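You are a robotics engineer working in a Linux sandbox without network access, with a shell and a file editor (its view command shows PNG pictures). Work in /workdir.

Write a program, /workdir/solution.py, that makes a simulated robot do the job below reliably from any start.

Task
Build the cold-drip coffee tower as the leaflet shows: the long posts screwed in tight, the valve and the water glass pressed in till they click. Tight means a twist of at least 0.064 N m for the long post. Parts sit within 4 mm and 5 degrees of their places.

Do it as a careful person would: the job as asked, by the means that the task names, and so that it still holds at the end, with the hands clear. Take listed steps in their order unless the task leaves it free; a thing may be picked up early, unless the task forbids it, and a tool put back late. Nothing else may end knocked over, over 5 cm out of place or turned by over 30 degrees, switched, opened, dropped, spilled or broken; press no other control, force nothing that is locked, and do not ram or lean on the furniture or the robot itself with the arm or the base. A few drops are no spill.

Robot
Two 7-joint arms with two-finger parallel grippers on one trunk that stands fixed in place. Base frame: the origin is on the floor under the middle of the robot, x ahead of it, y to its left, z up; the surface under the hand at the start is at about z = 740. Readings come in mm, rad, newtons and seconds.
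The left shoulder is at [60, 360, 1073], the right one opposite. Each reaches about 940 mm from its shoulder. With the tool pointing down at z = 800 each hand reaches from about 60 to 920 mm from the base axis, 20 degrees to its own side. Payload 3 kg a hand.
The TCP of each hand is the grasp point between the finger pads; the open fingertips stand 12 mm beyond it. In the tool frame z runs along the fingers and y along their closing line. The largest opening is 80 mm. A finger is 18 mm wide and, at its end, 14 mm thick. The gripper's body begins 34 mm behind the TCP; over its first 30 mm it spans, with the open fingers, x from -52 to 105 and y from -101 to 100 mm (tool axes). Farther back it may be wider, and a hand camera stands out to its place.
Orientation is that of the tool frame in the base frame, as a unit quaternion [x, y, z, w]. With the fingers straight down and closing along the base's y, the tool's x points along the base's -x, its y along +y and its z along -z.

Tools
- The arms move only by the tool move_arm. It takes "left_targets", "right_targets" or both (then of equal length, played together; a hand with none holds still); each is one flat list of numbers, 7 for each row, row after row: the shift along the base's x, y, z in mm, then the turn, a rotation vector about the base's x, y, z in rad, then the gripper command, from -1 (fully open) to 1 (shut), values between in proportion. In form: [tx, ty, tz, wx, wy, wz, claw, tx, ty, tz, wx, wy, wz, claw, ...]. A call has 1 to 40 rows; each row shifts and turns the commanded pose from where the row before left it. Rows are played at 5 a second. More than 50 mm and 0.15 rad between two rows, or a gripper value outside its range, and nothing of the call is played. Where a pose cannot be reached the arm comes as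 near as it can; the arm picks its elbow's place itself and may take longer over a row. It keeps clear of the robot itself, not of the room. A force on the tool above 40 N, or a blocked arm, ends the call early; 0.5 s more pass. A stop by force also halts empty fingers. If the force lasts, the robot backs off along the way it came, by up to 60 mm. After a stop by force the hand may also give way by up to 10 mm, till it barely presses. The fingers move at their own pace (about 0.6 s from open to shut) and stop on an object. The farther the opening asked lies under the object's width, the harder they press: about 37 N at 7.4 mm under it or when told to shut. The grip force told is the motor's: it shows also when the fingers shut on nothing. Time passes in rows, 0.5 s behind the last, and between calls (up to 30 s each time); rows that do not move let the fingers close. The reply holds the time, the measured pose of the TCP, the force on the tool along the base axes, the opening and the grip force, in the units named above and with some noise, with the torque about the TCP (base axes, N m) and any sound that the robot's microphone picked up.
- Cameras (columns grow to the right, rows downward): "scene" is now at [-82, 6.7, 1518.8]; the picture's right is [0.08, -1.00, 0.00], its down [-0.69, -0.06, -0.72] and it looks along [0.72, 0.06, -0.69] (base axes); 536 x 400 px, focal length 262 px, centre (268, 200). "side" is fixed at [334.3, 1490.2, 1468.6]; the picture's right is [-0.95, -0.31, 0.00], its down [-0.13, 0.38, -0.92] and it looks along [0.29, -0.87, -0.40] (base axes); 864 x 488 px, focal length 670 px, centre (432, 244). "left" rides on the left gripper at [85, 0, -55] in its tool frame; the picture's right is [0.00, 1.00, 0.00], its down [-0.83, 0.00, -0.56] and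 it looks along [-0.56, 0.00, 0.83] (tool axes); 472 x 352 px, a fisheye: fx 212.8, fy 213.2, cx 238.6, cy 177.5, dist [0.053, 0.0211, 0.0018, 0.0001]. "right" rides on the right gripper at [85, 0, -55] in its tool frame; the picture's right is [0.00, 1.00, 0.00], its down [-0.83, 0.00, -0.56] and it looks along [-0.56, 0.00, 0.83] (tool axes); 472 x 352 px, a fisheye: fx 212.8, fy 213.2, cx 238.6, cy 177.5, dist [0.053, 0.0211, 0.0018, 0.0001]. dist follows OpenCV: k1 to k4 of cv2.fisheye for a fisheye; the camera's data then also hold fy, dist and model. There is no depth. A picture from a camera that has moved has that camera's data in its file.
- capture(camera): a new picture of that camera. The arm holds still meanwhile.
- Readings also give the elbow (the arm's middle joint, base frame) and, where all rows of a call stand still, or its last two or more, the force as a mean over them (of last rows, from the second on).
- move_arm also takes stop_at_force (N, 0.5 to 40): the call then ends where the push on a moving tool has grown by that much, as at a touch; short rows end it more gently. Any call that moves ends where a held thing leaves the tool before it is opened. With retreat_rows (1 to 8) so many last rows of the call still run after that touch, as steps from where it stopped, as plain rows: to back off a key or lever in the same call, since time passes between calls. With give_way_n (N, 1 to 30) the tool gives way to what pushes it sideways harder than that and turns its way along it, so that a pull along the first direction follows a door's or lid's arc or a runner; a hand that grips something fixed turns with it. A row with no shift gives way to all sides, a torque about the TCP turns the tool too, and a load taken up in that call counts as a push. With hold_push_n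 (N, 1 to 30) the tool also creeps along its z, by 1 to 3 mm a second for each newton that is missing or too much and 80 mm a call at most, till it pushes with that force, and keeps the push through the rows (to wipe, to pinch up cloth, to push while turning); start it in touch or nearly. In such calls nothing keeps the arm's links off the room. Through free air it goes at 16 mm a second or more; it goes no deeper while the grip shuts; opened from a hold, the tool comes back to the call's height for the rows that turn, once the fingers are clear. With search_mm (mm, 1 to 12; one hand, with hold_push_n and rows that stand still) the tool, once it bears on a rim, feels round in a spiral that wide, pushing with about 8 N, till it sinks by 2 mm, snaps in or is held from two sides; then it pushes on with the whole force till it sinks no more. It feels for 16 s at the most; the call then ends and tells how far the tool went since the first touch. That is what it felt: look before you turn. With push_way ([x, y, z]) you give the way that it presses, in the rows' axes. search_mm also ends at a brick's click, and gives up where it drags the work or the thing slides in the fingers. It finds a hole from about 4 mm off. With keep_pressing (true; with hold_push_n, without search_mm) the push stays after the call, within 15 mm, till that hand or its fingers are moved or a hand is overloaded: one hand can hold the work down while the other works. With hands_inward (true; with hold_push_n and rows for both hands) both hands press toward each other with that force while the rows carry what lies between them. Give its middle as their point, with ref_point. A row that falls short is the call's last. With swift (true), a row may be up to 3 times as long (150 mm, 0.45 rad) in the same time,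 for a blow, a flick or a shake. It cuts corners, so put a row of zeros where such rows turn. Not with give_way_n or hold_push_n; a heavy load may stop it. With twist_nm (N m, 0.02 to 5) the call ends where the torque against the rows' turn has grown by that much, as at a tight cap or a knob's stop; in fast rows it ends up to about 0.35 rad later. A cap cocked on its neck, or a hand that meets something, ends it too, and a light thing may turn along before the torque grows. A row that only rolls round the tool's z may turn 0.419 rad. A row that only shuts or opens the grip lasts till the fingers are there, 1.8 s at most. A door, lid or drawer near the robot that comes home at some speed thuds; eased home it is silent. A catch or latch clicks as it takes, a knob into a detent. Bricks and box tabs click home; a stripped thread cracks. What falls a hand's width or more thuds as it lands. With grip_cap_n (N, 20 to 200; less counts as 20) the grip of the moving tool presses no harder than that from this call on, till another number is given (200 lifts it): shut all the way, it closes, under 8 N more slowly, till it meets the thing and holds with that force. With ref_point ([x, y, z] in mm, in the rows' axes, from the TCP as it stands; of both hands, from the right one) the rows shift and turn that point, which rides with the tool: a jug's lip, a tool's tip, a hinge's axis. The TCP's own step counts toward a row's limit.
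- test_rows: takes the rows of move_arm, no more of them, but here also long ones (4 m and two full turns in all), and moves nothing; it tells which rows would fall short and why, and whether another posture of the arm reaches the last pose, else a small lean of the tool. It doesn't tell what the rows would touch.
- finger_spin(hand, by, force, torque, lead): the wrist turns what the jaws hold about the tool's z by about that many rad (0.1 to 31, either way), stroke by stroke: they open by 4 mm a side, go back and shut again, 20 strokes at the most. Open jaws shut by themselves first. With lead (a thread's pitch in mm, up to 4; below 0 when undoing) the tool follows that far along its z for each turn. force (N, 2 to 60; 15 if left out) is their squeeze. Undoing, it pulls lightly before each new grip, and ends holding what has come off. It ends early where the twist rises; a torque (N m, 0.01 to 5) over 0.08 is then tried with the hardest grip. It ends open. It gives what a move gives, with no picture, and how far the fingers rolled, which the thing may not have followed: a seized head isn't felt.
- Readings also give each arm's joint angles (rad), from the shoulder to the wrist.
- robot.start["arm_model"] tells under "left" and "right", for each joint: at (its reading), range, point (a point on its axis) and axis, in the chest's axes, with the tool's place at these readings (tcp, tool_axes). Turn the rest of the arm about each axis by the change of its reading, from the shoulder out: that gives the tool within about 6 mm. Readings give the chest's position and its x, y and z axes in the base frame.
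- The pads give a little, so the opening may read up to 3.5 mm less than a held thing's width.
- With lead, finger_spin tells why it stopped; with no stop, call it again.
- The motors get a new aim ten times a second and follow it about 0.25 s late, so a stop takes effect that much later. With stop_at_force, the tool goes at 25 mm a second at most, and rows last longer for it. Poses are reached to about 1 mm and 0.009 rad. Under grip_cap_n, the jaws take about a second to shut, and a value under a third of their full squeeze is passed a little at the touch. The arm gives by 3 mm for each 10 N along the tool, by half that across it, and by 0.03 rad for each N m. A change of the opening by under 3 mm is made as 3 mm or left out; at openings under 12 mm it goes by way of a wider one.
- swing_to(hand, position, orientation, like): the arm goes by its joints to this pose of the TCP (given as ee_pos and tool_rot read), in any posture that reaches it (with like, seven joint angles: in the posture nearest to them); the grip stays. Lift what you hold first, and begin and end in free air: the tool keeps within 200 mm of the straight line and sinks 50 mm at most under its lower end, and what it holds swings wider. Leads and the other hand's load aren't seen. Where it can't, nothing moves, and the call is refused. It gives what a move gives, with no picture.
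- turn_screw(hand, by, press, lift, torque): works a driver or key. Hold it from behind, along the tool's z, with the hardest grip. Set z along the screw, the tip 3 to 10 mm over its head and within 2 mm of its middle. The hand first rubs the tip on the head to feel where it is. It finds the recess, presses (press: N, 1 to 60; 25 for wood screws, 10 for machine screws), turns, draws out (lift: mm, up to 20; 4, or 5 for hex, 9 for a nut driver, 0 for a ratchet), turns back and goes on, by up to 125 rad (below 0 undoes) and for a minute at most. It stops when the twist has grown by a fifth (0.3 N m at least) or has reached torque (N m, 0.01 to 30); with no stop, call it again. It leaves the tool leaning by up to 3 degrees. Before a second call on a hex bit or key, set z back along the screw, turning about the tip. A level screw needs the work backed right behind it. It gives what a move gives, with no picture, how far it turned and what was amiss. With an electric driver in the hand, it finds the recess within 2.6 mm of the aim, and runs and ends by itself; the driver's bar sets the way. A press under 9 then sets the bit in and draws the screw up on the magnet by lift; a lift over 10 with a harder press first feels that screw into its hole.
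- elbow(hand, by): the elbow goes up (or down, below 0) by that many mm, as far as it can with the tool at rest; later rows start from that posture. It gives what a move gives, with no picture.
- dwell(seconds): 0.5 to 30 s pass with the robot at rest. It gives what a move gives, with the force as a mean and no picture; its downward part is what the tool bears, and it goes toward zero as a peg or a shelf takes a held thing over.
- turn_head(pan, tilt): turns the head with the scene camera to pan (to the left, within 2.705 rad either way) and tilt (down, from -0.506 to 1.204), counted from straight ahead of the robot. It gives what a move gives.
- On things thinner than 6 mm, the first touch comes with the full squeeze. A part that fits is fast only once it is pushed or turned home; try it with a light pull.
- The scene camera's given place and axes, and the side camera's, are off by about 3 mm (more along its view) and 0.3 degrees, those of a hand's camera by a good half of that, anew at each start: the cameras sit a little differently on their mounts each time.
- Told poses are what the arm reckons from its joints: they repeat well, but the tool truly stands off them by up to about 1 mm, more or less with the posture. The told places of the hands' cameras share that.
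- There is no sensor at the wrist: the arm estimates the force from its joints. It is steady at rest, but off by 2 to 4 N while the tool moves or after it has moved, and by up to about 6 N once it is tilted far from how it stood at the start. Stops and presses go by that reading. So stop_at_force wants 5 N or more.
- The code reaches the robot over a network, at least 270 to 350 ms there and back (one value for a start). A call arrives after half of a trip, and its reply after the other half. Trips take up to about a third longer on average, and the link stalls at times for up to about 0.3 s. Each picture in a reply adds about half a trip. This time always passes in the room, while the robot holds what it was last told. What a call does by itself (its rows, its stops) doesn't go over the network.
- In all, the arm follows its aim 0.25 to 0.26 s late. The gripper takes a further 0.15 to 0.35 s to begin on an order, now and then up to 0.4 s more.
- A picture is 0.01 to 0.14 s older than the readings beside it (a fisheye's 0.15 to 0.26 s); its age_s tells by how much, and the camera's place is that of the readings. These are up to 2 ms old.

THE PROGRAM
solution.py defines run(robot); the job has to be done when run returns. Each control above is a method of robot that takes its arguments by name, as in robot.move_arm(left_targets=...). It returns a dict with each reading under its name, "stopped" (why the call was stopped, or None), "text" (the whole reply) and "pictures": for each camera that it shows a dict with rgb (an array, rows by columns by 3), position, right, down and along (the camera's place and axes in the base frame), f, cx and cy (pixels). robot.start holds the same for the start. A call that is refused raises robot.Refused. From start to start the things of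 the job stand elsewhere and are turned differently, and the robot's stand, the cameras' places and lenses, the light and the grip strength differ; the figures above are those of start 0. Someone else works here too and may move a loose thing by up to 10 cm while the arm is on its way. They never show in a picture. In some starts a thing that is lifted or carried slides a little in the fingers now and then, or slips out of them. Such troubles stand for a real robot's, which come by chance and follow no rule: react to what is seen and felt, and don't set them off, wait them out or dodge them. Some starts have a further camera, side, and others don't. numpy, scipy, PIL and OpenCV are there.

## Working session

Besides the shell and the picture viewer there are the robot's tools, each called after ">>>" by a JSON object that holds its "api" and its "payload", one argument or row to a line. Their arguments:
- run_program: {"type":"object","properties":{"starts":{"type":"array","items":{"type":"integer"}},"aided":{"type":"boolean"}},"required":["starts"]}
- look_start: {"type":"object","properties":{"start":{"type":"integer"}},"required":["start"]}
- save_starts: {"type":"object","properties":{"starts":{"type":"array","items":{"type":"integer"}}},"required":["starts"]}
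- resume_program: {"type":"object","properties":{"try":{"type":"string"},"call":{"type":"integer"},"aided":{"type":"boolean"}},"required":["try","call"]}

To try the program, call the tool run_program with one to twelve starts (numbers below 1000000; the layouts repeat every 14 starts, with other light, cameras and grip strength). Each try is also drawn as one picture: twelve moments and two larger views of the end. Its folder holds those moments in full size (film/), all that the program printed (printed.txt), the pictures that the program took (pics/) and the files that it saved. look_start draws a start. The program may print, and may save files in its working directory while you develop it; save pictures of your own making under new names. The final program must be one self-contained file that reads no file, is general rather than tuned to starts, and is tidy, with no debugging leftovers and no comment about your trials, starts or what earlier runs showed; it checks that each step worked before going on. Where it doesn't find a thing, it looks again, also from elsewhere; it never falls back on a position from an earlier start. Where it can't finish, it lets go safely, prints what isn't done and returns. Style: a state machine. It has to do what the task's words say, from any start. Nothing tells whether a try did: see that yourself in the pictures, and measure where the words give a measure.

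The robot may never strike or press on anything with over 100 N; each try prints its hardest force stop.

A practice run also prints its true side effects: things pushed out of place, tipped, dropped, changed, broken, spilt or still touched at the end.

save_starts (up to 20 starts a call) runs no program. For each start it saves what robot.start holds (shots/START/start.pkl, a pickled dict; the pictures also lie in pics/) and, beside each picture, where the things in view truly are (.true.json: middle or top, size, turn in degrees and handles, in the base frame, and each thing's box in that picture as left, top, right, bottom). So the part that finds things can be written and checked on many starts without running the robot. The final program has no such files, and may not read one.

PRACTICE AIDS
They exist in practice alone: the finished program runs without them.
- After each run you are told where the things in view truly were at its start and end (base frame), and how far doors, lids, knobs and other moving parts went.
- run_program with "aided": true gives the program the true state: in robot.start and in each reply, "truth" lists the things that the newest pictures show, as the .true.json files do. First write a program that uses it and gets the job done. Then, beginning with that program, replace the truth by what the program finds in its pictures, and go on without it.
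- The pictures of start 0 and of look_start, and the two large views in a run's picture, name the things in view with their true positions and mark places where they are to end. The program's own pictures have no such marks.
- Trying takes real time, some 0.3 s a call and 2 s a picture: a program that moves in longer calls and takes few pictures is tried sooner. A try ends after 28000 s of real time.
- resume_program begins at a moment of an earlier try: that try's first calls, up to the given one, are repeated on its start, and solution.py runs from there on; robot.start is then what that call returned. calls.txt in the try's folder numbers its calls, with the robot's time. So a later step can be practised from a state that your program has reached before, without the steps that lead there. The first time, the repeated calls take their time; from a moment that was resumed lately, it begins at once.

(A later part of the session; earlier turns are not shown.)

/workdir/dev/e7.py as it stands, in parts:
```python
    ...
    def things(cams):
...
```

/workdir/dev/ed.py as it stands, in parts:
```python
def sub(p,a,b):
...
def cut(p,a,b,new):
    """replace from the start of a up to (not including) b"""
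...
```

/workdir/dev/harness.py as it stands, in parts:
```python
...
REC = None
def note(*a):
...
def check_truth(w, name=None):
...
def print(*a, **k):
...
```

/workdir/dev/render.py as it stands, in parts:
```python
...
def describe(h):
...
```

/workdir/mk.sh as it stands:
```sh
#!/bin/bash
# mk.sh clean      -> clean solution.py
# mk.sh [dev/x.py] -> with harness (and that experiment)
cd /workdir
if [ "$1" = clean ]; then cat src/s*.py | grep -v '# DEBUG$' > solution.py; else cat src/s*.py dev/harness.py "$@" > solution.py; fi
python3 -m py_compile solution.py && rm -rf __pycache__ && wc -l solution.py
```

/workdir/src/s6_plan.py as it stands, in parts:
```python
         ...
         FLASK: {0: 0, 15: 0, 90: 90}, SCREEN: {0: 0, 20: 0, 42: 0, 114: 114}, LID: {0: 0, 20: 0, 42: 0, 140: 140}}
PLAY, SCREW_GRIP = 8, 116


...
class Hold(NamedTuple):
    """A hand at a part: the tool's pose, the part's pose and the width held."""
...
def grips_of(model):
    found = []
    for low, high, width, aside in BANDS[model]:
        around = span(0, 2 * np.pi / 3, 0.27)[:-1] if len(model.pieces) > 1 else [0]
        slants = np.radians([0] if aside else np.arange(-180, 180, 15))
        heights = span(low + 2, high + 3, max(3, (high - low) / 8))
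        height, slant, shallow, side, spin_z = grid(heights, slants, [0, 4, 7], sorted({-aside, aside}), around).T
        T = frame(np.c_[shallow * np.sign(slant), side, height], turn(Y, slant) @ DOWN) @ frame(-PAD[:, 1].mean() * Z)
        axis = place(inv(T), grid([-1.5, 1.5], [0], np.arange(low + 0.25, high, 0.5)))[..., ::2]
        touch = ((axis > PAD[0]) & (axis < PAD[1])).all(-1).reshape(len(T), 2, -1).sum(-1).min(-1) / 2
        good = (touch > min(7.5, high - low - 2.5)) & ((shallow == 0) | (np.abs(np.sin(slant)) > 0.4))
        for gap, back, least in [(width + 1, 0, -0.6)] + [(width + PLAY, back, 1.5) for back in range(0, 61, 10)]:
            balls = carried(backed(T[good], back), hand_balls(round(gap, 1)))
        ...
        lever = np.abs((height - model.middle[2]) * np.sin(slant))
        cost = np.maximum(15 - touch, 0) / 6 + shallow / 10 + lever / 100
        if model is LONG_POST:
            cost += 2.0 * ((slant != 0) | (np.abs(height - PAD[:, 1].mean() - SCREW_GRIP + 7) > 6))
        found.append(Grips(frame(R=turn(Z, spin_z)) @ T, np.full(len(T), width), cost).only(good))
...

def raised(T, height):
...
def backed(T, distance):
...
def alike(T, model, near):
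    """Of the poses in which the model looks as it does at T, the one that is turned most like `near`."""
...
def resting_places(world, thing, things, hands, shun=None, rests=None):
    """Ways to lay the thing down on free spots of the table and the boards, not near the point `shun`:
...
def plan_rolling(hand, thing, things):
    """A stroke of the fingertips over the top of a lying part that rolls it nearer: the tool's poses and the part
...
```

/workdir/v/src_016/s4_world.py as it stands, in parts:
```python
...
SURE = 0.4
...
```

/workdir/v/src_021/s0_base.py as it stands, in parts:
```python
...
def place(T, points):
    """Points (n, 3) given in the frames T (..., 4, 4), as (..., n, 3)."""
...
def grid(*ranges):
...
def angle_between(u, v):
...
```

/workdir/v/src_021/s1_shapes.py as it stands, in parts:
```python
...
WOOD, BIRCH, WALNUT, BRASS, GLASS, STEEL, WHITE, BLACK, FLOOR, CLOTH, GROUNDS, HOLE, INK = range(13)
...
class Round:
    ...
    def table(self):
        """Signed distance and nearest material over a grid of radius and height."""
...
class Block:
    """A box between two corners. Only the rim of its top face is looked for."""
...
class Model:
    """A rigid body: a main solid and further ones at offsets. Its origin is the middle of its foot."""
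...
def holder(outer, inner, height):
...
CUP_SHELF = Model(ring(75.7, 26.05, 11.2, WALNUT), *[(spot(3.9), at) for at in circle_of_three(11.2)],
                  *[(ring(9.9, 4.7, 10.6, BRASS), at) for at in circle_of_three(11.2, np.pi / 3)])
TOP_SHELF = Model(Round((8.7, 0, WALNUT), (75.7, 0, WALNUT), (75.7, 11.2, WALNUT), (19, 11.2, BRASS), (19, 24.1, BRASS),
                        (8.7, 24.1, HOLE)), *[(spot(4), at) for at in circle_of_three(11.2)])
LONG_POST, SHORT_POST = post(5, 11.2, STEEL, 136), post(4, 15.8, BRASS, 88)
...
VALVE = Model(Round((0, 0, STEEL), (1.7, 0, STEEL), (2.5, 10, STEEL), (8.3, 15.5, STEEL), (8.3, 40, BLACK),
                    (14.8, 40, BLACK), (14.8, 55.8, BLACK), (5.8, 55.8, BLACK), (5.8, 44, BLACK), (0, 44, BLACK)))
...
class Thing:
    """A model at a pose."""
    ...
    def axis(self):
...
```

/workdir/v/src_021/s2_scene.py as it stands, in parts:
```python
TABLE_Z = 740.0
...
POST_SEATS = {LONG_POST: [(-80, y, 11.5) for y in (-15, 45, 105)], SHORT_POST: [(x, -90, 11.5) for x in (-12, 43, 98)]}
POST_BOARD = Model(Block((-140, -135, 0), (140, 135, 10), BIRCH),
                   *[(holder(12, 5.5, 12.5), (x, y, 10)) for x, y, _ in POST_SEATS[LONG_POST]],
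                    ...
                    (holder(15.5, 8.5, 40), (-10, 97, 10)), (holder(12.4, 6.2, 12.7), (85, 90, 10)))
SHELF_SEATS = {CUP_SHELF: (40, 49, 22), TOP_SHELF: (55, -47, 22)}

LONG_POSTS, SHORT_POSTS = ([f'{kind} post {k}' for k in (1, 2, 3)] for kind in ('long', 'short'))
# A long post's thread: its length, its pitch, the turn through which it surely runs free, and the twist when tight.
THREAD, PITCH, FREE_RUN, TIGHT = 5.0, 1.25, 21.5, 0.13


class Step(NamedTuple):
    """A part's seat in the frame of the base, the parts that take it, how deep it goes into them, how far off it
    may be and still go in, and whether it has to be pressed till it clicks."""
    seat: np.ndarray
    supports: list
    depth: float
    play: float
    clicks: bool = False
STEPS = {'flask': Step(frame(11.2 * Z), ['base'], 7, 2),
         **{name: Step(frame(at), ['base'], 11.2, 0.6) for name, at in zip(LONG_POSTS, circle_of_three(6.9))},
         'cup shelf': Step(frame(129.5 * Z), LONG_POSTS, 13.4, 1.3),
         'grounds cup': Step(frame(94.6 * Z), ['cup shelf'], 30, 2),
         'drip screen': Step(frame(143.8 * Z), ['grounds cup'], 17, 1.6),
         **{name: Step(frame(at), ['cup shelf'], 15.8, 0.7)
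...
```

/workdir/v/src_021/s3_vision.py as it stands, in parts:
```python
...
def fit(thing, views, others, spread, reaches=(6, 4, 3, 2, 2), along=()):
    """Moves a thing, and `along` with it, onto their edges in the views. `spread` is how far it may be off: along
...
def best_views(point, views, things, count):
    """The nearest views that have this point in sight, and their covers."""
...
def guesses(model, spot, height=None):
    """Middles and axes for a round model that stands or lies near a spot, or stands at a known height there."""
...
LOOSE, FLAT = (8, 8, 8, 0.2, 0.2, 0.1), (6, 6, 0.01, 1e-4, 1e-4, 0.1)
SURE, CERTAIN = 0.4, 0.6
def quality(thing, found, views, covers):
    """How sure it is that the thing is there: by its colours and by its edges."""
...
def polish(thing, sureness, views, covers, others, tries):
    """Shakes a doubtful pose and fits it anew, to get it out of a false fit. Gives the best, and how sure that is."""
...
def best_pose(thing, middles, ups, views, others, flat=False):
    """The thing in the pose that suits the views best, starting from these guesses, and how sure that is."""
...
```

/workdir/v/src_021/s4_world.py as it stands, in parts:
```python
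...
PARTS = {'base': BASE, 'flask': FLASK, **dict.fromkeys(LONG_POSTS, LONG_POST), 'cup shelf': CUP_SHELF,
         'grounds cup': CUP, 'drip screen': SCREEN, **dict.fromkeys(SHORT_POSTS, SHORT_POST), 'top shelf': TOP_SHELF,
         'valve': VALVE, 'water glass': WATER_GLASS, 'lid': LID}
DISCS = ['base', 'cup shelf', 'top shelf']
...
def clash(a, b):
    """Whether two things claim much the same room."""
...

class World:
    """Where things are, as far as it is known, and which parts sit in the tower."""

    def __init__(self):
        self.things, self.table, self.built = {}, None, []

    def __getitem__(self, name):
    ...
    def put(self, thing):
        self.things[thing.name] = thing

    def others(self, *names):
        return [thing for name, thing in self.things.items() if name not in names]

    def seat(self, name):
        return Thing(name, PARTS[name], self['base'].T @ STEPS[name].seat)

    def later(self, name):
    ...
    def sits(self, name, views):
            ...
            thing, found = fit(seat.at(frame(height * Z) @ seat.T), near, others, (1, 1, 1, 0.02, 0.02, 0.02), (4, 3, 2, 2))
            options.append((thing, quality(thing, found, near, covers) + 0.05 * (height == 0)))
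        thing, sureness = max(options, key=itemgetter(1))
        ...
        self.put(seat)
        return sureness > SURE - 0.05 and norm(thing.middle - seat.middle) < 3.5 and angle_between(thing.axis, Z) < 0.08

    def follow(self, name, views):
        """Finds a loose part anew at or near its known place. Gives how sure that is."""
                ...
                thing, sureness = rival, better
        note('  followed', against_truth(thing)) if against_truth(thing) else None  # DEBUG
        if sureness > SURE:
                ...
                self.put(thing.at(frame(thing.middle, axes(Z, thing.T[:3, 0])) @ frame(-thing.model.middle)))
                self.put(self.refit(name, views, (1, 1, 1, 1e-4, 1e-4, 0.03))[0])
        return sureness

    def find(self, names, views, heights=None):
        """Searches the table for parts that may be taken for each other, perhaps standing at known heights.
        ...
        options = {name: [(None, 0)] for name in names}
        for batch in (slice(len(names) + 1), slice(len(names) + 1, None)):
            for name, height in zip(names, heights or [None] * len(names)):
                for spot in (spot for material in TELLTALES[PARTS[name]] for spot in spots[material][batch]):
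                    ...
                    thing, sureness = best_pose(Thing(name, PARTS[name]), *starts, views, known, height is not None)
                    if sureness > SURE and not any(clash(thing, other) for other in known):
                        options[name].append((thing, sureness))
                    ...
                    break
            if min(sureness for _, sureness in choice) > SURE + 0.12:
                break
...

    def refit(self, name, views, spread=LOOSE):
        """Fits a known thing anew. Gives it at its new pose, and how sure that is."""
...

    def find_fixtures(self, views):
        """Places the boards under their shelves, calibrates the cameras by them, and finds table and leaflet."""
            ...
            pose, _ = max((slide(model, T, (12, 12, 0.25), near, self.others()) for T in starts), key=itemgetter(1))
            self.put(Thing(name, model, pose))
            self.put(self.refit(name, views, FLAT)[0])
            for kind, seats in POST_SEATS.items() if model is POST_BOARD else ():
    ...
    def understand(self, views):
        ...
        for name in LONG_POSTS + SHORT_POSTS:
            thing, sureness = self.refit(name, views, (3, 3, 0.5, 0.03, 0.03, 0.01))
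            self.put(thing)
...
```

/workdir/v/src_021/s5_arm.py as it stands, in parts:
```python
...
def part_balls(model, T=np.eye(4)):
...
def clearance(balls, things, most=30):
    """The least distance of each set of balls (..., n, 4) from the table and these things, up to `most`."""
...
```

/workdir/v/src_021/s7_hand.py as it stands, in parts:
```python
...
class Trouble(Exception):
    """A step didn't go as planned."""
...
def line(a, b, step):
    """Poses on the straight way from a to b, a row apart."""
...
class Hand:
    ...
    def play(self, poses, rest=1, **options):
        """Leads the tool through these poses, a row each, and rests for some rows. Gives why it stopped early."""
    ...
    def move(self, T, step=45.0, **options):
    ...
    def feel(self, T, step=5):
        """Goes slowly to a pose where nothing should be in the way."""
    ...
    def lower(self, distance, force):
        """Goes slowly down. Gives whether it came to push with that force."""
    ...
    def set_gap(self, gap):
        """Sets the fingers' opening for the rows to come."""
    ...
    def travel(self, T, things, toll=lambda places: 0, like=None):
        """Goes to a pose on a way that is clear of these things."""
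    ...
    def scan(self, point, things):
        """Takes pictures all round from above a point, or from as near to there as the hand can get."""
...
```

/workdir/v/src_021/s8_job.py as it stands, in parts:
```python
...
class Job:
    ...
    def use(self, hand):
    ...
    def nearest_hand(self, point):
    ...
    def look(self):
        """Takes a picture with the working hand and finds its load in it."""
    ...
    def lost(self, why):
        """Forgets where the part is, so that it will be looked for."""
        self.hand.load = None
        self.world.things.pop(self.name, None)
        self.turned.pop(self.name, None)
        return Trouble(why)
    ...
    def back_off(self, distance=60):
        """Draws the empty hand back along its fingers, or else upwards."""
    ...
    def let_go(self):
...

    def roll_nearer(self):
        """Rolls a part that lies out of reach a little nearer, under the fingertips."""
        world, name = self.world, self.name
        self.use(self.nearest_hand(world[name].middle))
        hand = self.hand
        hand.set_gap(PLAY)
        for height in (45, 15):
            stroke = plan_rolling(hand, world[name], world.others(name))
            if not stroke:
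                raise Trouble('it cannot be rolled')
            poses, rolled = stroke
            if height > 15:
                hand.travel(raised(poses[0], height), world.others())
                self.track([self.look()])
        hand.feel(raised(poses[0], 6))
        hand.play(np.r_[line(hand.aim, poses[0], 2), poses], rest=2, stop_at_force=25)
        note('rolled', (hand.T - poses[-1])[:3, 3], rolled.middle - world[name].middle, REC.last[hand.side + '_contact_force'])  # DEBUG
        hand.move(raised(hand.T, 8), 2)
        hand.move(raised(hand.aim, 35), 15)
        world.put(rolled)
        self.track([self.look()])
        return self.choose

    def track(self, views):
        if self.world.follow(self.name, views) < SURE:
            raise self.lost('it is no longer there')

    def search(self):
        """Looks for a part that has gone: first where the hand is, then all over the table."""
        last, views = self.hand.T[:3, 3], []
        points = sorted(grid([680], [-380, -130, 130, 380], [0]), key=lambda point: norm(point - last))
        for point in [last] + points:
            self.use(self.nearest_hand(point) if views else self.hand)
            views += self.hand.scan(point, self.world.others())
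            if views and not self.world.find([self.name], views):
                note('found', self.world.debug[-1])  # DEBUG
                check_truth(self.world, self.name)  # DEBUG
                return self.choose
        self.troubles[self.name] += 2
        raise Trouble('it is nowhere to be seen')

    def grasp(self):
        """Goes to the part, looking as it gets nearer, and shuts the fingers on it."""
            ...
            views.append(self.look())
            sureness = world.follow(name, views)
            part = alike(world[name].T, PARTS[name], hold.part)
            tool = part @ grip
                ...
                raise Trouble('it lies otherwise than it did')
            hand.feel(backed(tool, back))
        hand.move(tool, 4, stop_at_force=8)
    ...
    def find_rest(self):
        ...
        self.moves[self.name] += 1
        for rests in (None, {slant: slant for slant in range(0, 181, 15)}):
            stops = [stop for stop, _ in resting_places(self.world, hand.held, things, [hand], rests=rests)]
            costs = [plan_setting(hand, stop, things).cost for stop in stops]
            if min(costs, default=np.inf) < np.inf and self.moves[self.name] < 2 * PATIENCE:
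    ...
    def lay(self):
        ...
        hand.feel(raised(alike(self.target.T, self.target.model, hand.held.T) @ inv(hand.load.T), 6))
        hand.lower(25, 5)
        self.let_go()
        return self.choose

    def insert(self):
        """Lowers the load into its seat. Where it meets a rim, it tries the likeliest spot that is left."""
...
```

View /workdir/v/cv.png

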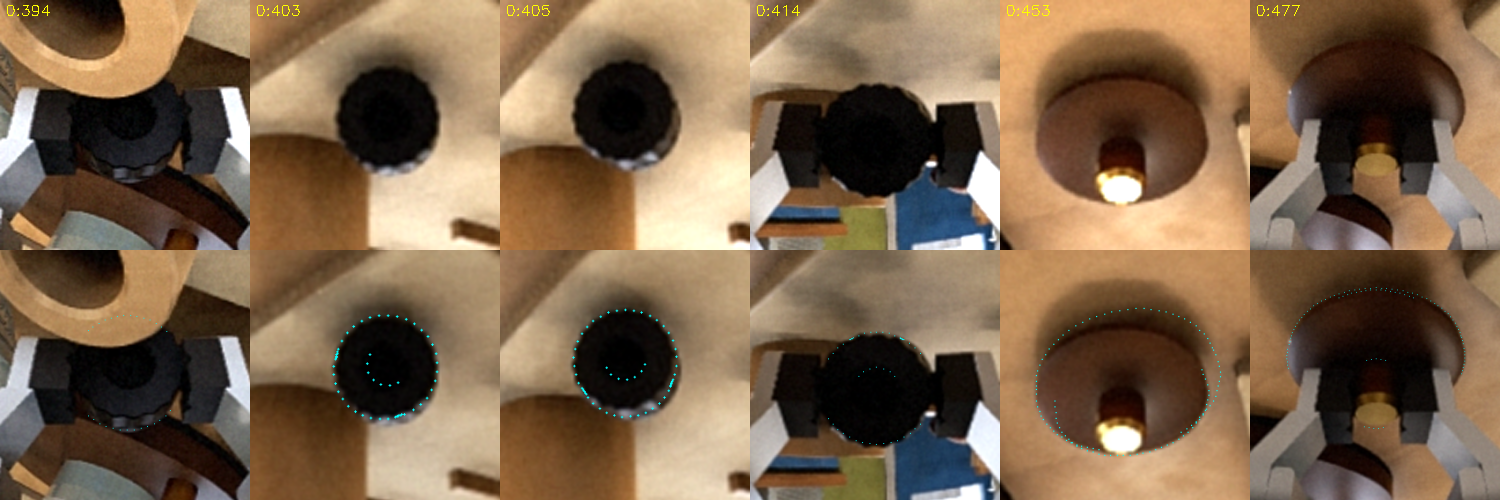

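```bash
cd /workdir && ./py - <<'EOF'
from ed import *
cut('s2_scene.py', 'POST_BOARD = Model(', '\nLONG_POSTS, SHORT_POSTS', '''SHELF_SEATS = {CUP_SHELF: (40, 49, 22), TOP_SHELF: (55, -47, 22)}


def board(shelf, *holders):
    """A board with two slats, on which a shelf lies at first, and with holders for other parts."""
    slats = [(Block((-30, y - 4, -12), (30, y + 4, 0), WOOD), SHELF_SEATS[shelf]) for y in (-45, 45)]
    return Model(Block((-140, -135, 0), (140, 135, 10), BIRCH), *slats, *holders)


POST_BOARD = board(CUP_SHELF, *[(holder(12, 5.5, 12.5), (x, y, 10)) for x, y, _ in POST_SEATS[LONG_POST]],
                   *[(holder(12, 5, 17.5), (x, y, 10)) for x, y, _ in POST_SEATS[SHORT_POST]])
GLASS_BOARD = board(TOP_SHELF, (holder(33.3, 25.8, 48.2), (-90, 5, 10)), (holder(15.5, 8.5, 40), (-10, 97, 10)),
                    (holder(12.4, 6.2, 12.7), (85, 90, 10)))
''')
# world
sub('s4_world.py', '''    """Where things are, as far as it is known, and which parts sit in the tower."""

    def __init__(self):
        self.things, self.table, self.built = {}, None, []
''', '''    """Where things are, where those in doubt were last thought to be, and which parts sit in the tower."""

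    def __init__(self):
        self.things, self.doubted, self.table, self.built = {}, {}, None, []
''')
sub('s4_world.py', '''        self.things[thing.name] = thing

''', '''        self.things[thing.name] = thing
        self.doubted.pop(thing.name, None)

    def doubt(self, name):
        if name in self.things:
            self.doubted[name] = self.things.pop(name)

''')
sub('s4_world.py', "+ 0.05 * (height == 0)))", "+ 0.1 * (height == 0)))")
sub('s4_world.py', "return sureness > SURE - 0.05 and norm(", "return sureness > SURE and norm(")
cut('s4_world.py', '    def follow(self', '        note(\'  followed', '''    def follow(self, name, views, margin):
        """Finds a loose part anew at its known place, or near there if that suits the views better by a margin.
        Gives how sure that is."""
        (thing, sureness), others = self.refit(self[name], views, (1.5, 1.5, 1.5, 0.03, 0.03, 0.03)), self.others(name)
        near, covers = best_views(thing.middle, views, others, 6)
        note('follow', sureness, thing.middle - self[name].middle, np.degrees(angle_between(thing.axis, self[name].axis)))  # DEBUG
        if near and sureness < CERTAIN - margin:
            rival, better = max(polish(thing, sureness, near, covers, others, 20),
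                                best_pose(thing, *guesses(thing.model, thing.middle), views, others), key=itemgetter(1))
            note('  rival', better, rival.middle - thing.middle, np.degrees(angle_between(thing.axis, rival.axis)))  # DEBUG
            if better > sureness + margin:
                thing, sureness = rival, better
''')
sub('s4_world.py', "self.put(self.refit(name, views, (1, 1, 1, 1e-4, 1e-4, 0.03))[0])", "self.put(self.refit(self[name], views, (1, 1, 1, 1e-4, 1e-4, 0.03))[0])")
sub('s4_world.py', "def find(self, names, views, heights=None):", "def find(self, names, views, heights=None, least=SURE):")
sub('s4_world.py', '''        for batch in (slice(len(names) + 1), slice(len(names) + 1, None)):
''', '''        for name in self.doubted.keys() & names:
            thing, sureness = self.refit(self.doubted[name], views)
            options[name] += [(thing, sureness + 0.04)] * int(sureness > least - 0.08)
        for batch, enough in ((slice(0), CERTAIN + 0.05), (slice(len(names) + 1), SURE + 0.12), (slice(len(names) + 1, None), 0)):
''')
sub('s4_world.py', "if sureness > SURE and not any(clash(thing, other) for other in known):", "if sureness > least and borne(thing, known) and not any(clash(thing, other) for other in known):")
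sub('s4_world.py', "for _, sureness in choice) > SURE + 0.12:", "for _, sureness in choice) > enough:")
cut('s4_world.py', '    def refit(self, name', '    def find_fixtures', '''    def refit(self, thing, views, spread=LOOSE):
        """Fits a thing anew. Gives it at its new pose, and how sure that is."""
        others = self.others(thing.name)
        near, covers = best_views(thing.middle, views, others, 6)
        if not near:
            return thing, 0
        thing, found = fit(thing, near, others, spread)
        return thing, quality(thing, found, near, covers) if thing.name in PARTS else found

''')
sub('s4_world.py', '''            self.put(Thing(name, model, pose))
            self.put(self.refit(name, views, FLAT)[0])''', '''            self.put(self.refit(Thing(name, model, pose), views, FLAT)[0])''')
sub('s4_world.py', "            self.put(self.refit(name, views, FLAT)[0])", "            self.put(self.refit(self[name], views, FLAT)[0])")
sub('s4_world.py', "self.refit(name, views, (3, 3, 0.5", "self.refit(self[name], views, (3, 3, 0.5")
sub('s4_world.py', '''class World:''', '''def borne(thing, things):
    """Whether a thing is about as low as the table top or touches one of these, and so is not in mid-air."""
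    balls = part_balls(thing.model, thing.T)
    return balls[:, 2].min() < TABLE_Z + 30 or clearance(balls, things) < 6


class World:''')
# plan
sub('s6_plan.py', '''        if model is LONG_POST:
''', '''        if model is VALVE:
            cost += 3 * np.clip(1.6 - np.abs(slant - END_ON) / 0.4, 0, 1)
        if model is LONG_POST:
''')
sub('s6_plan.py', '''PLAY, SCREW_GRIP = 8, 116
''', '''# The fingers' play round a part, the height at which a post is turned, and the slant at which a part is seen end on.
PLAY, SCREW_GRIP, END_ON = 8, 116, 0.95
''')
# job
sub('s8_job.py', '''        """Forgets where the part is, so that it will be looked for."""
        self.hand.load = None
        self.world.things.pop(self.name, None)
''', '''        """Puts the part's place in doubt, so that it will be looked for."""
        self.hand.load = None
        self.world.doubt(self.name)
''')
cut('s8_job.py', '    def roll_nearer(', '    def grasp(', '''    def roll_nearer(self):
        """Rolls a part that lies out of reach a little nearer, under the fingertips."""
        world, name = self.world, self.name
        self.use(self.nearest_hand(world[name].middle))
        hand, (poses, _) = self.hand, plan_rolling(self.hand, world[name], world.others(name))
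        hand.set_gap(PLAY)
        hand.travel(backed(poses[0], 65), world.others())
        self.follow([self.look()])
        stroke = plan_rolling(hand, world[name], world.others(name))
        if not stroke:
            raise Trouble('it cannot be rolled')
        poses, rolled = stroke
        hand.feel(raised(backed(poses[0], 12), 6))
        hand.play(np.r_[line(hand.aim, poses[0], 2), poses], rest=2, stop_at_force=25)
        note('rolled', (hand.T - poses[-1])[:3, 3], rolled.middle - world[name].middle, REC.last[hand.side + '_contact_force'])  # DEBUG
        hand.move(raised(hand.T, 10), 2)
        world.put(rolled)
        self.back_off()
        world.doubt(name)
        return self.search

    def search(self):
        """Looks for a part: first where it was thought to be or where the hand is, then all over the table."""
        world, name, views = self.world, self.name, []
        first = world.doubted[name].middle if name in world.doubted else self.hand.T[:3, 3]
        points = [first] + sorted(grid([680], [-380, -130, 130, 380], [0]), key=lambda point: norm(point - first))
        for point in points:
            self.use(self.nearest_hand(point) if views else self.hand)
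            views += self.hand.scan(point, world.others() + list(world.doubted.values()))
            if views and not world.find([name], views, least=SURE + 0.08 * (point is not points[-1])):
                note('found', world.debug[-1])  # DEBUG
                check_truth(world, name)  # DEBUG
                return self.found
        self.troubles[name] += 2
        raise Trouble('it is nowhere to be seen')

    def found(self):
        """Goes on with a part that has been found, which may be in its seat after all."""
        world, name = self.world, self.name
        off = world[name].middle - world.seat(name).middle
        if name == list(STEPS)[len(world.built)] and world[name].axis[2] > 0.996 and norm(off[:2]) < 3:
            if name in LONG_POSTS and off[2] < THREAD + 3:
                self.turned[name] = FREE_RUN
            elif name not in DISCS and not STEPS[name].clicks and off[2] < 4.5:
                return self.accept
        return self.choose

    def follow(self, views):
        """Makes sure that the part still lies much as it did. Gives how it has shifted."""
        world, name = self.world, self.name
        before = world[name]
        sureness = world.follow(name, views, 0.1 + 0.05 * self.troubles[name])
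        if sureness < SURE - 0.08:
            raise self.lost('it is no longer there')
        if norm(world[name].middle - before.middle) > 6 or angle_between(world[name].axis, before.axis) > 0.2:
            raise self.lost('it lies otherwise than it did')

''')
sub('s8_job.py', '''        """Makes sure that the part still lies much as it did. Gives how it has shifted."""''', '''        """Makes sure that the part still lies much as it did."""''')
cut('s8_job.py', '            sureness = world.follow(name, views)\n', '            hand.feel(backed(tool, back))', '''            self.follow(views)
            part = alike(world[name].T, PARTS[name], hold.part)
            tool = part @ grip
''')
sub('s8_job.py', '''        for rests in (None, {slant: slant for slant in range(0, 181, 15)}):
            stops = [stop for stop, _ in resting_places(self.world, hand.held, things, [hand], rests=rests)]
''', '''        failed = None if self.seating else self.target.middle
        for shun, rests in ((failed, None), (None, None), (None, {slant: slant for slant in range(0, 181, 15)})):
            stops = [stop for stop, _ in resting_places(self.world, hand.held, things, [hand], shun, rests)]
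''')
sub('s8_job.py', '''        hand.lower(25, 5)
        self.let_go()
        return self.choose
''', '''        hand.lower(25, 5)
        self.let_go()
        self.world.doubt(self.name)
        return self.search
''')
EOF
grep -n "follow(\|refit(" src/*.py dev/t*.py | grep -v "^src/s4" | head; grep -h "heard" runs/017_start*/notes.txt runs/021_start*/notes.txt | sed 's/.*heard//' | cut -c1-90 | sort | uniq -c
./py - <<'EOF'
from render import *
g=grips_of(VALVE); cam=np.array([85,0,-55.])
seen=set()
for T,c in zip(g.T,g.cost):
    d=describe(Hold(c,type('H',(),{'side':'x'}),T,np.eye(4))); k=d.split()[3]
    if k not in seen and 'h5' in d: seen.add(k); print(d, 'view %.0f'%np.degrees(angle_between(place(T,[cam])[0]-[0,0,50],Z)), end=' | ')
EOF
```

```text
src/s8_job.py:212:        self.follow([self.look()])
src/s8_job.py:252:    def follow(self, views):
src/s8_job.py:256:        sureness = world.follow(name, views, 0.1 + 0.05 * self.troubles[name])
src/s8_job.py:271:            self.follow(views)
     12 : snap
      2 : thud
x c0.2 tilt135 phi-135 h50 view 169 | x c0.2 tilt120 phi-120 h50 view 175 | x c0.3 tilt105 phi-105 h50 view 160 | x c0.3 tilt90 phi-90 h50 view 145 | x c0.3 tilt75 phi-75 h50 view 130 | x c0.2 tilt60 phi-60 h50 view 115 | x c0.2 tilt45 phi-45 h50 view 100 | x c0.2 tilt30 phi-30 h50 view 85 | x c0.2 tilt15 phi-15 h50 view 70 | x c0.2 tilt0 phi0 h50 view 55 | x c0.2 tilt15 phi15 h50 view 40 | x c1.8 tilt30 phi30 h50 view 25 | x c3.2 tilt45 phi45 h50 view 10 | x c3.2 tilt60 phi60 h50 view 5 | x c2.4 tilt75 phi75 h50 view 19 | x c0.5 tilt90 phi90 h50 view 34 | x c0.3 tilt105 phi105 h50 view 49 | x c0.2 tilt120 phi120 h50 view 64 | x c0.2 tilt135 phi135 h50 view 79 | 
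```

```bash
cd /workdir && cat dev/par.sh; cd dev && time ./par.sh t3.py "0 4 7" "2 9 12" 2>&1 | cut -c1-200; cd .. && ./mk.sh
```

```text
#!/bin/bash
# par.sh script "args1" "args2"
cd /workdir/dev; export OMP_NUM_THREADS=1 OPENBLAS_NUM_THREADS=1
(python3 $1 $2 > ../v/o1 2>&1 & python3 $1 $3 > ../v/o2 2>&1; wait); cat ../v/o1 ../v/o2 | sed 's/  */ /g'
0 70s [] 0.54/0.00 0.54/0.49 0.62/0.41 0.68/0.59 0.67/0.55 0.67/0.47 0.64/0.00 0.63/0.00 0.67/0.00
 
4 43s [] 0.57/0.00 0.57/0.46 0.54/0.47 0.69/0.51 0.68/0.55 0.67/0.51 0.57/0.00 0.65/0.00 0.65/0.00
 
7 44s [] 0.58/0.00 0.56/0.48 0.62/0.45 0.70/0.46 0.71/0.49 0.70/0.46 0.65/0.00 0.63/0.00 0.54/0.00
 
2 49s [] 0.53/0.00 0.53/0.43 0.53/0.41 0.67/0.51 0.63/0.50 0.64/0.40 0.55/0.00 0.58/0.00 0.72/0.00
 short post 3 [ 3.1 -3.2 0.6] +0; valve [-1. -0.4 1.6] +3
 [(0.55, 'valve', [898, -224, 764])]
9 49s [] 0.55/0.00 0.52/0.44 0.54/0.00 0.65/0.48 0.61/0.51 0.66/0.45 0.60/0.00 0.61/0.00 0.71/0.00
 
12 34s [] 0.59/0.00 0.55/0.52 0.68/0.00 0.64/0.53 0.61/0.50 0.70/0.46 0.63/0.00 0.63/0.00 0.73/0.00
 
2188 solution.py
real	2m38.868s
user	4m5.788s
sys	0m2.018s
```

>>> {"api": "run_program", "payload": {
  "starts": [32,35,40,29],
  "aided": true
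}}

```text
start 32: the program ran to its end; ended at 1650 s after 793 calls; force stops 0; side effects: none; picture: runs/022_start32/film.png
truly, at the start (base frame, mm): tower base middle [728.0, 60.0, 749.0], turned -72.0 degrees; cup shelf middle [795.0, 406.0, 773.0], turned -105.0 degrees; top shelf middle [777.0, -297.0, 774.0], turned -94.0 degrees; short post middle [708.0, 286.0, 795.0], turned -105.0 degrees; short post middle [761.0, 272.0, 795.0], turned -105.0 degrees; short post middle [814.0, 257.0, 795.0], turned -105.0 degrees; coffee flask middle [604.0, -113.0, 786.0], turned 139.0 degrees; grounds cup middle [636.0, -235.0, 785.0], turned -94.0 degrees; drip screen middle [560.0, -306.0, 761.0], turned -23.0 degrees; walnut lid middle [756.0, 210.0, 760.0], turned -10.0 degrees; long post middle [694.0, 492.0, 819.0], turned -105.0 degrees; long post middle [678.0, 435.0, 819.0], turned -105.0 degrees; long post middle [662.0, 377.0, 819.0], turned -105.0 degrees; drip valve middle [559.0, 29.0, 752.0], turned 146.0 degrees; water glass middle [906.0, -176.0, 769.0], turned -87.0 degrees; glassware board middle [726.0, -246.0, 769.0], turned -94.0 degrees
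truly, at the end (base frame, mm): tower base middle [728.0, 66.0, 749.0], turned -76.0 degrees; cup shelf middle [728.0, 66.0, 881.0], turned -77.0 degrees; top shelf middle [729.0, 66.0, 962.0], turned -77.0 degrees; short post middle [746.0, 125.0, 919.0], turned -118.0 degrees; short post middle [668.0, 51.0, 919.0], turned -126.0 degrees; short post middle [771.0, 20.0, 919.0], turned -144.0 degrees; coffee flask middle [729.0, 67.0, 787.0], turned 157.0 degrees; grounds cup middle [729.0, 66.0, 867.0], turned -100.0 degrees; drip screen middle [730.0, 65.0, 901.0], turned -104.0 degrees; walnut lid middle [728.0, 64.0, 1066.0], turned 77.0 degrees; long post middle [711.0, 6.0, 815.0], turned -88.0 degrees; long post middle [685.0, 110.0, 815.0], turned -126.0 degrees; long post middle [788.0, 80.0, 815.0], turned 168.0 degrees; drip valve middle [729.0, 65.0, 962.0], turned 126.0 degrees; water glass middle [729.0, 65.0, 1019.0], turned -100.0 degrees; post board middle [744.0, 370.0, 754.0], turned -105.0 degrees
long post 3: it does not go in
long post 3: it does not go in
lid: it has slipped out
lid: it does not go in
The tower is built.

start 35: the program ran to its end; ended at 1150 s after 501 calls; force stops 0; side effects: none; picture: runs/022_start35/film.png
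truly, at the start (base frame, mm): tower base middle [728.0, 77.0, 749.0], turned -80.0 degrees; cup shelf middle [802.0, 433.0, 773.0], turned -86.0 degrees; top shelf middle [821.0, -306.0, 774.0], turned -97.0 degrees; short post middle [761.0, 291.0, 795.0], turned -86.0 degrees; short post middle [816.0, 295.0, 795.0], turned -86.0 degrees; short post middle [870.0, 299.0, 795.0], turned -86.0 degrees; coffee flask middle [627.0, -137.0, 782.0], turned -22.0 degrees; grounds cup middle [661.0, -403.0, 773.0], turned 23.0 degrees; drip screen middle [612.0, -209.0, 757.0], turned 160.0 degrees; walnut lid middle [887.0, 237.0, 760.0], turned -164.0 degrees; long post middle [679.0, 480.0, 819.0], turned -86.0 degrees; long post middle [683.0, 420.0, 819.0], turned -86.0 degrees; long post middle [687.0, 361.0, 819.0], turned -86.0 degrees; drip valve middle [594.0, 56.0, 752.0], turned 136.0 degrees; water glass middle [911.0, 77.0, 769.0], turned -116.0 degrees; post board middle [766.0, 381.0, 754.0], turned -86.0 degrees
truly, at the end (base frame, mm): tower base middle [728.0, 78.0, 749.0], turned -81.0 degrees; cup shelf middle [727.0, 77.0, 881.0], turned 159.0 degrees; top shelf middle [727.0, 79.0, 962.0], turned -81.0 degrees; short post middle [749.0, 135.0, 919.0], turned -93.0 degrees; short post middle [666.0, 68.0, 919.0], turned -81.0 degrees; short post middle [766.0, 29.0, 919.0], turned -121.0 degrees; coffee flask middle [727.0, 78.0, 787.0], turned -19.0 degrees; grounds cup middle [727.0, 78.0, 867.0], turned 70.0 degrees; drip screen middle [726.0, 77.0, 901.0], turned -175.0 degrees; walnut lid middle [726.0, 78.0, 1066.0], turned -152.0 degrees; long post middle [705.0, 20.0, 815.0], turned -160.0 degrees; long post middle [689.0, 126.0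, 815.0], turned -116.0 degrees; long post middle [789.0, 87.0, 815.0], turned -152.0 degrees; drip valve middle [727.0, 78.0, 962.0], turned 169.0 degrees; water glass middle [727.0, 78.0, 1019.0], turned 17.0 degrees
flask: it is no longer there
The tower is built.

start 40: the program ran to its end; ended at 1370 s after 584 calls; force stops 0; side effects: none; picture: runs/022_start40/film.png
truly, at the start (base frame, mm): tower base middle [746.0, 50.0, 749.0], turned -109.0 degrees; cup shelf middle [799.0, 421.0, 773.0], turned -91.0 degrees; top shelf middle [792.0, -297.0, 774.0], turned -94.0 degrees; short post middle [744.0, 284.0, 795.0], turned -91.0 degrees; short post middle [799.0, 283.0, 795.0], turned -91.0 degrees; short post middle [854.0, 282.0, 795.0], turned -91.0 degrees; coffee flask middle [646.0, -131.0, 786.0], turned 31.0 degrees; grounds cup middle [650.0, -235.0, 785.0], turned -94.0 degrees; drip screen middle [635.0, -389.0, 762.0], turned 85.0 degrees; walnut lid middle [620.0, 264.0, 764.0], turned -3.0 degrees; long post middle [680.0, 480.0, 819.0], turned -91.0 degrees; long post middle [679.0, 420.0, 819.0], turned -91.0 degrees; long post middle [678.0, 360.0, 819.0], turned -91.0 degrees; drip valve middle [776.0, -80.0, 752.0], turned -68.0 degrees; water glass middle [887.0, -135.0, 778.0], turned -107.0 degrees; glassware board middle [740.0, -245.0, 769.0], turned -94.0 degrees
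truly, at the end (base frame, mm): tower base middle [723.0, 70.0, 749.0], turned -105.0 degrees; cup shelf middle [723.0, 71.0, 881.0], turned -105.0 degrees; top shelf middle [724.0, 72.0, 962.0], turned -105.0 degrees; short post middle [664.0, 87.0, 919.0], turned -96.0 degrees; short post middle [739.0, 10.0, 919.0], turned -106.0 degrees; short post middle [768.0, 114.0, 919.0], turned -113.0 degrees; coffee flask middle [724.0, 70.0, 787.0], turned 53.0 degrees; grounds cup middle [723.0, 69.0, 867.0], turned -56.0 degrees; drip screen middle [723.0, 70.0, 901.0], turned 176.0 degrees; walnut lid middle [724.0, 71.0, 1066.0], turned 23.0 degrees; long post middle [783.0, 53.0, 815.0], turned -79.0 degrees; long post middle [679.0, 26.0, 815.0], turned -137.0 degrees; long post middle [707.0, 129.0, 815.0], turned -125.0 degrees; drip valve middle [724.0, 71.0, 962.0], turned -150.0 degrees; water glass middle [724.0, 71.0, 1019.0], turned -149.0 degrees
drip screen: it does not go home
drip screen: it does not go home
The tower is built.

start 29: the program ran to its end; ended at 1525 s after 725 calls; force stops 1, the hardest at 41 N; side effects: none; picture: runs/022_start29/film.png
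truly, at the start (base frame, mm): tower base middle [734.0, 75.0, 749.0], turned -100.0 degrees; cup shelf middle [768.0, 442.0, 773.0], turned -85.0 degrees; top shelf middle [766.0, -318.0, 774.0], turned -90.0 degrees; short post middle [729.0, 299.0, 795.0], turned -85.0 degrees; short post middle [784.0, 304.0, 795.0], turned -85.0 degrees; short post middle [838.0, 309.0, 795.0], turned -85.0 degrees; coffee flask middle [654.0, -169.0, 786.0], turned 83.0 degrees; grounds cup middle [618.0, -439.0, 773.0], turned 69.0 degrees; drip screen middle [592.0, -339.0, 767.0], turned 87.0 degrees; walnut lid middle [648.0, 226.0, 760.0], turned 112.0 degrees; long post middle [643.0, 487.0, 819.0], turned -85.0 degrees; long post middle [649.0, 428.0, 819.0], turned -85.0 degrees; long post middle [654.0, 368.0, 819.0], turned -85.0 degrees; drip valve middle [774.0, -62.0, 752.0], turned -172.0 degrees; water glass middle [923.0, -144.0, 769.0], turned -33.0 degrees; glassware board middle [711.0, -271.0, 769.0], turned -90.0 degrees
truly, at the end (base frame, mm): tower base middle [727.0, 77.0, 749.0], turned -101.0 degrees; cup shelf middle [727.0, 77.0, 881.0], turned -101.0 degrees; top shelf middle [728.0, 77.0, 962.0], turned 139.0 degrees; short post middle [666.0, 89.0, 919.0], turned -169.0 degrees; short post middle [747.0, 18.0, 919.0], turned -93.0 degrees; short post middle [768.0, 124.0, 919.0], turned -110.0 degrees; coffee flask middle [728.0, 76.0, 787.0], turned 28.0 degrees; grounds cup middle [727.0, 77.0, 867.0], turned -169.0 degrees; drip screen middle [725.0, 76.0, 901.0], turned -129.0 degrees; walnut lid middle [727.0, 78.0, 1066.0], turned 128.0 degrees; long post middle [788.0, 65.0, 815.0], turned -67.0 degrees; long post middle [687.0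, 31.0, 815.0], turned -153.0 degrees; long post middle [708.0, 136.0, 815.0], turned -107.0 degrees; drip valve middle [727.0, 77.0, 962.0], turned -114.0 degrees; water glass middle [727.0, 77.0, 1019.0], turned 120.0 degrees; post board middle [733.0, 390.0, 754.0], turned -85.0 degrees
drip screen: it does not go home
drip screen: it does not go home
short post 1: it has slipped out
water glass: it does not go in
water glass: it does not go home
The tower is built.
```

```bash
cd /workdir; rm -rf v/src_022; cp -r src v/src_022; cat > sec.sh <<'EOF'
#!/bin/bash
# sec.sh RUN "from-pattern" lines [width]
awk -v p="$2" '$0 ~ p {f=1} f' /workdir/runs/$1/notes.txt | grep -v 'changed by as much' | sed 's/^ *//; s/  */ /g; s/\[ /[/g; s/ \]/]/g; s/move_arm: stopped in //; s/; the commanded.*//' | cut -c1-${4:-130} | head -$3
EOF
chmod +x sec.sh; ./sec.sh 022_start32 "lift long post 3" 52; echo; ./sec.sh 022_start40 "lift drip screen" 42
```

```text
184 451s == lift long post 3
held [0.56 0.58 0.59 0.59 0.59 0.56 0.55] [0.4, 11.5, 17.1, 15.2, 8.2, 0.6, 10.2] True
load 0.56 [-0.08 0. 0.05] 0.35 gap 14.00 WRONG [-0.8 -0.4 -18.6] tilt -0 yaw 0.0
186 452s == carry long post 3
setting l c0.3 tilt0 phi0 h106
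187 460s == insert long post 3
held [0.46 0.57 0.51 0.57 0.54 0.51 0.48] [0.5, 16.9, 25.0, 18.3, 13.8, 10.3, 7.3] True
load 0.57 [0.81 0.68 18.29] 1.10 gap 14.00 WRONG [5.9 10.5 0.7] tilt 12 yaw 0.0
tower 0.72 0 [0.74 -0.41 0.92] [0.34 0.22 0.12] 
load 0.56 [0.17 0.02 -0.19] 0.11 gap 14.00 WRONG [6. 9.9 0.8] tilt 12 yaw 0.0
tower 0.71 0 [-0.15 -0.13 0.89] [0.33 0.2 0.01] 
peck [0. 0.] 0.00 -> [0.18 0.4 9.74] True
load 0.61 [0.07 -0.02 -0.71] 0.30 gap 14.00 WRONG [6.3 10.6 -0.8] tilt 11 yaw 0.0
peck [-0.56 -0.4] 0.00 -> [-0.81 -0.56 10.04] True
load 0.59 [-0.11 -0.36 -0.15] 0.15 gap 14.00 WRONG [6.7 11.3 -0.8] tilt 11 yaw 0.0
peck [0.26 -0.47] 0.00 -> [0.21 -0.02 10.3] True
load 0.58 [-0.1 -0.01 -0.03] 0.05 gap 14.00 WRONG [6.4 11. -1.] tilt 12 yaw 0.0
peck [-0.68 0.69] 0.00 -> [-0.68 0.99 10.14] True
load 0.59 [0.3 -0.05 -0.05] 0.14 gap 14.00 WRONG [6.5 10.9 0.] tilt 12 yaw 0.0
peck [0.05 -1.1] 0.00 -> [0.75 -1.69 10.39] True
load 0.58 [-0.04 -0.1 -0.03] 0.06 gap 14.00 WRONG [6.5 11.1 -0.2] tilt 11 yaw 0.0
peck [0.24 -0.79] 0.00 -> [-0.73 -1.26 10.11] True
load 0.58 [0.19 -0.24 -0.02] 0.13 gap 14.00 WRONG [6. 11.7 0.2] tilt 13 yaw 0.0
peck [0.24 -0.79] 0.00 -> [-0.06 -0.98 10.03] True
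load 0.58 [0.15 -0.03 -0.04] 0.07 gap 14.00 WRONG [5.9 11.7 0.] tilt 12 yaw 0.0
peck [-0.95 0.05] 0.00 -> [-0.26 0.05 9.68] True
load 0.60 [0. -0.18 -0.] 0.11 gap 14.00 WRONG [6.9 11.6 0.3] tilt 12 yaw 0.0
peck [1.13 -0.2] 0.00 -> [1.85 0.13 9.7] True
load 0.59 [0.14 -0.13 -0.02] 0.07 gap 14.00 WRONG [7.1 11.8 0.5] tilt 13 yaw 0.0
peck [1. -0.54] 0.00 -> [0.49 -0.92 9.68] True
load 0.58 [0.22 -0.01 -0.05] 0.06 gap 14.00 WRONG [6.3 12.2 -0.3] tilt 13 yaw 0.0
peck [1.01 0.74] 0.00 -> [1.31 1.79 9.47] True
load 0.59 [0.11 0.05 -0.11] 0.07 gap 14.00 WRONG [6.9 12.5 0.5] tilt 14 yaw 0.0
peck [1.01 0.74] 0.00 -> [0.56 0.79 9.75] True
load 0.58 [0.11 -0.02 -0.02] 0.02 gap 14.00 WRONG [6.9 12.1 0.3] tilt 13 yaw 0.0
peck [1.13 -0.2] 0.00 -> [0.61 -1.25 9.56] True
load 0.58 [0.02 -0.02 -0.07] 0.02 gap 14.00 WRONG [6.7 11.8 -0.3] tilt 13 yaw 0.0
peck [1.13 -0.2] 0.00 -> [1.28 0.02 9.56] True
load 0.58 [-0.02 -0.06 -0.14] 0.04 gap 14.00 WRONG [7.1 12.8 -0.2] tilt 14 yaw 0.0
peck [-1.43 0.34] 0.00 -> [-1.72 0.53 9.28] True
load 0.57 [0.17 0.08 -0.01] 0.08 gap 14.00 WRONG [6.7 12.7 0.4] tilt 14 yaw 0.0
peck [-0.95 0.05] 0.00 -> [-1.04 -0.13 9.59] True
load 0.59 [0.27 -0.04 -0.02] 0.08 gap 14.00 WRONG [6.8 12.1 -0.] tilt 14 yaw 0.0
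!! long post 3: it does not go in
255 556s == recover long post 3
load 0.57 [0.14 0.1 -0.06] 0.09 gap 14.00 WRONG [6.6 12.1 -0.2] tilt 14 yaw 0.0
257 558s == carry long post 3
setting l c0.1 tilt2 phi-2 h123
258 560s == insert long post 3
load 0.55 [0.24 0.05 0.28] 0.05 gap 14.00 WRONG [8.1 10.8 0.6] tilt 14 yaw 0.0
tower 0.62 0 [-0.33 -0.04 0.51] [0.17 -0.07 -0.06] 
load 0.58 [0.01 -0.07 0.1] 0.14 gap 14.00 WRONG [7.6 10.7 0.5] tilt 14 yaw 0.0

321 806s == lift drip screen
load 0.40 [-0.14 0.57 -0.3] 0.05 gap 11.80 
323 807s == carry drip screen
setting r c0.7 tilt0 phi-0 h32
324 813s == insert drip screen
held [0.5 0.47 0.42 0.49 0.56 0.48 0.38] [0.2, 2.8, 6.0, 1.4, 3.1, 3.7, 9.8] True
load 0.56 [0.18 -0.03 -3.07] 0.31 gap 11.80 WRONG [0.2 -0.6 -5.2] tilt 3 yaw 0.0
tower 0.64 0 [0.06 0.48 0.91] [0.2 -0.01 -0.06] 
load 0.54 [0.06 -0.03 -0.02] 0.09 gap 11.80 WRONG [-0.1 -0.3 -5.2] tilt 2 yaw 0.0
tower 0.63 0 [0.11 0.07 0.95] [0.17 -0.03 -0.03] 
peck [0. 0.] 0.00 -> [-0.64 0.23 5.25] True
330 825s == press drip screen
held [0.09 0.23 0.15 0.17 0.21 0.13 0.12] [0.1, 10.8, 13.9, 14.0, 8.9, 8.9, 10.5] True
load 0.09 [-0.07 0.09 -0.02] 0.01 gap 11.80 WRONG [0.3 -1.7 -5.5] tilt -0 yaw 0.0
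press 4.77
held [0.09 0.27 0.21 0.12 0.25 0.14 0.15] [0.2, 11.0, 14.3, 7.0, 9.3, 3.8, 9.8] True
load 0.09 [-0.11 0.03 -0.11] 0.01 gap 11.80 WRONG [-0.3 -1. -5.6] tilt -0 yaw 0.0
press 4.89
!! drip screen: it does not go home
336 833s == recover drip screen
load 0.53 [-0.32 -0.29 -0.14] 0.01 gap 11.80 WRONG [-0. -1.1 -6.] tilt -0 yaw 0.0
338 836s == carry drip screen
setting r c0.9 tilt1 phi-1 h29
339 839s == insert drip screen
load 0.47 [0.06 -0.24 -0.01] 0.05 gap 11.80 WRONG [1.3 -0.3 -5.] tilt 1 yaw 0.0
tower 0.55 0 [-0.38 -0.3 0.92] [-0.07 0.04 0.27] 
supports [0.31 -1.21 0.] 0.00
held [0.48 0.5 0.52 0.46 0.46 0.19 0.1] [0.2, 0.4, 2.5, 2.0, 4.9, 5.5, 8.8] True
load 0.48 [0.04 0.16 0.03] 0.06 gap 11.80 WRONG [1. -1. -5.5] tilt 1 yaw 0.0
tower 0.55 0 [0.04 0.17 1.] [-0.04 0.04 -0.2] 
supports [0.25 -1.27 0.] 0.00
peck [0. 0.] 0.00 -> [-0.28 0.57 4.77] True
345 850s == press drip screen
held [0.03 0.29 0.28 0.24 0.12 0.1 0.11] [0.2, 10.8, 12.3, 8.5, 8.1, 4.0, 11.5] True
load 0.03 [-0.13 -0.08 -0.07] 0.01 gap 11.80 WRONG [1. -0.8 -5.4] tilt -0 yaw 0.0
press 4.57
held [0.05 0.28 0.26 0.18 0.09 0.12 0.1] [0.2, 9.4, 11.6, 7.4, 6.8, 10.4, 3.8] True
load 0.05 [-0.11 -0.2 0.01] 0.03 gap 11.80 WRONG [0.8 0. -5.6] tilt -0 yaw 0.0
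press 4.76
!! drip screen: it does not go home
351 860s == recover drip screen
load 0.48 [0.13 0.26 0.05] 0.07 gap 11.80 WRONG [0.7 -0.1 -5.2] tilt -0 yaw 0.0
```

```bash
cd /workdir && sed -n '/^def fit_held/,/^def slide/p' src/s3_vision.py | head -48; ./py hv.py "22:32:long post 2:insert" "22:32:long post 3:lift" "22:32:long post 3:insert" "22:40:drip screen:lift" "22:40:drip screen:insert" && echo ok
```

```text
def fit_held(thing, view, downs):
    """Finds a held thing anew, also where it has turned, slid or swung between the fingers. `downs` are the ways,
    in the tool's frame, in which its weight pulled at the last look and pulls now."""
    model, covers, spread = thing.model, [view.cover([])], np.array([0.7, 0.5, 0.7, 0.005, 0.012, 0.01])
    rng, held = np.random.default_rng(0), inv(view.tool) @ thing.T
    slides, blends, swings = rng.uniform([-14, 0, -0.15], [42, 1, 1], (2000, 3)).T * (np.arange(2000) > 0)
    down = unit((np.c_[blends, 1 - blends] @ downs) * [1, 0, 1])
    swings *= np.clip(angle_about(Y, place(held, [model.middle]), down), -1, 1) * (np.arange(2000) % 2)
    poses = frame(slides[:, None] * down, turn(Y, swings)) @ held
    pads = [grid(span(*PAD[:, 0], 3), [side * view.gap / 2], span(*PAD[:, 1], 2.5)) for side in (-1, 1)]
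    pinched = np.abs(np.mean([model.distance(place(inv(poses), pad)).min(1) for pad in pads], 0) + 0.8) < 1.8
    poses = view.tool @ poses[pinched]
    fitted, middles = [fit(thing, [view], [], spread)], place(poses, [model.middle])[:, 0]
    if len(model.pieces) > 1:
        fitted = [max(fitted[0], fit(turn_to_holes(fitted[0][0], [view], covers), [view], [], spread), key=itemgetter(1))]
    score = rate(model, middles, poses[:, :3, 2], [view], covers) if len(poses) else np.array([-9.0])
    while len(fitted) < 7 and score.max() > -9:
        best = score.argmax()
        fitted.append(fit(thing.at(poses[best]), [view], [], 1.5 * spread))
        score[norm(middles - middles[best], axis=1) + 30 * norm(poses[:, :3, 2] - poses[best, :3, 2], axis=1) < 3] = -9
    rated = np.array([quality(*pair, [view], covers) for pair in fitted])
    note('  held', rated, [round(float(norm(t.middle - thing.middle)), 1) for t, _ in fitted], pinched[0]) if rated.max() > rated[0] + 0.025 or not pinched[0] else None  # DEBUG
    best = np.argmax(np.r_[max(rated[0] + 0.04, SURE - 0.04) if pinched[0] else -9, rated[1:]])
    return fitted[best][0], rated[best]


def slide(model, start, scatter, views, others):
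22:32:long post 2:insert 130 0.72 [-0.18  0.02  0.14]
 held [0.56 0.57 0.58 0.6 0.56 0.54 0.56] [0.4, 11.5, 16.0, 17.5, 8.2, 10.2, 0.7] True
22:32:long post 3:lift 186 0.60 [  0.12  -0.42 -17.5 ]
 held [0.46 0.57 0.51 0.57 0.53 0.51 0.48] [0.5, 16.9, 24.8, 18.3, 13.8, 10.3, 7.4] True
22:32:long post 3:insert 188 0.57 [  0.24  -0.69 -18.31]
22:40:drip screen:lift 323 0.40 [ 0.56 -0.16  0.28]
 held [0.5 0.55 0.47 0.55 0.33 0.32 0.54] [0.2, 2.8, 0.6, 4.7, 5.3, 8.6, 5.8] True
22:40:drip screen:insert 325 0.55 [-0.7   0.78  4.54]
ok
```

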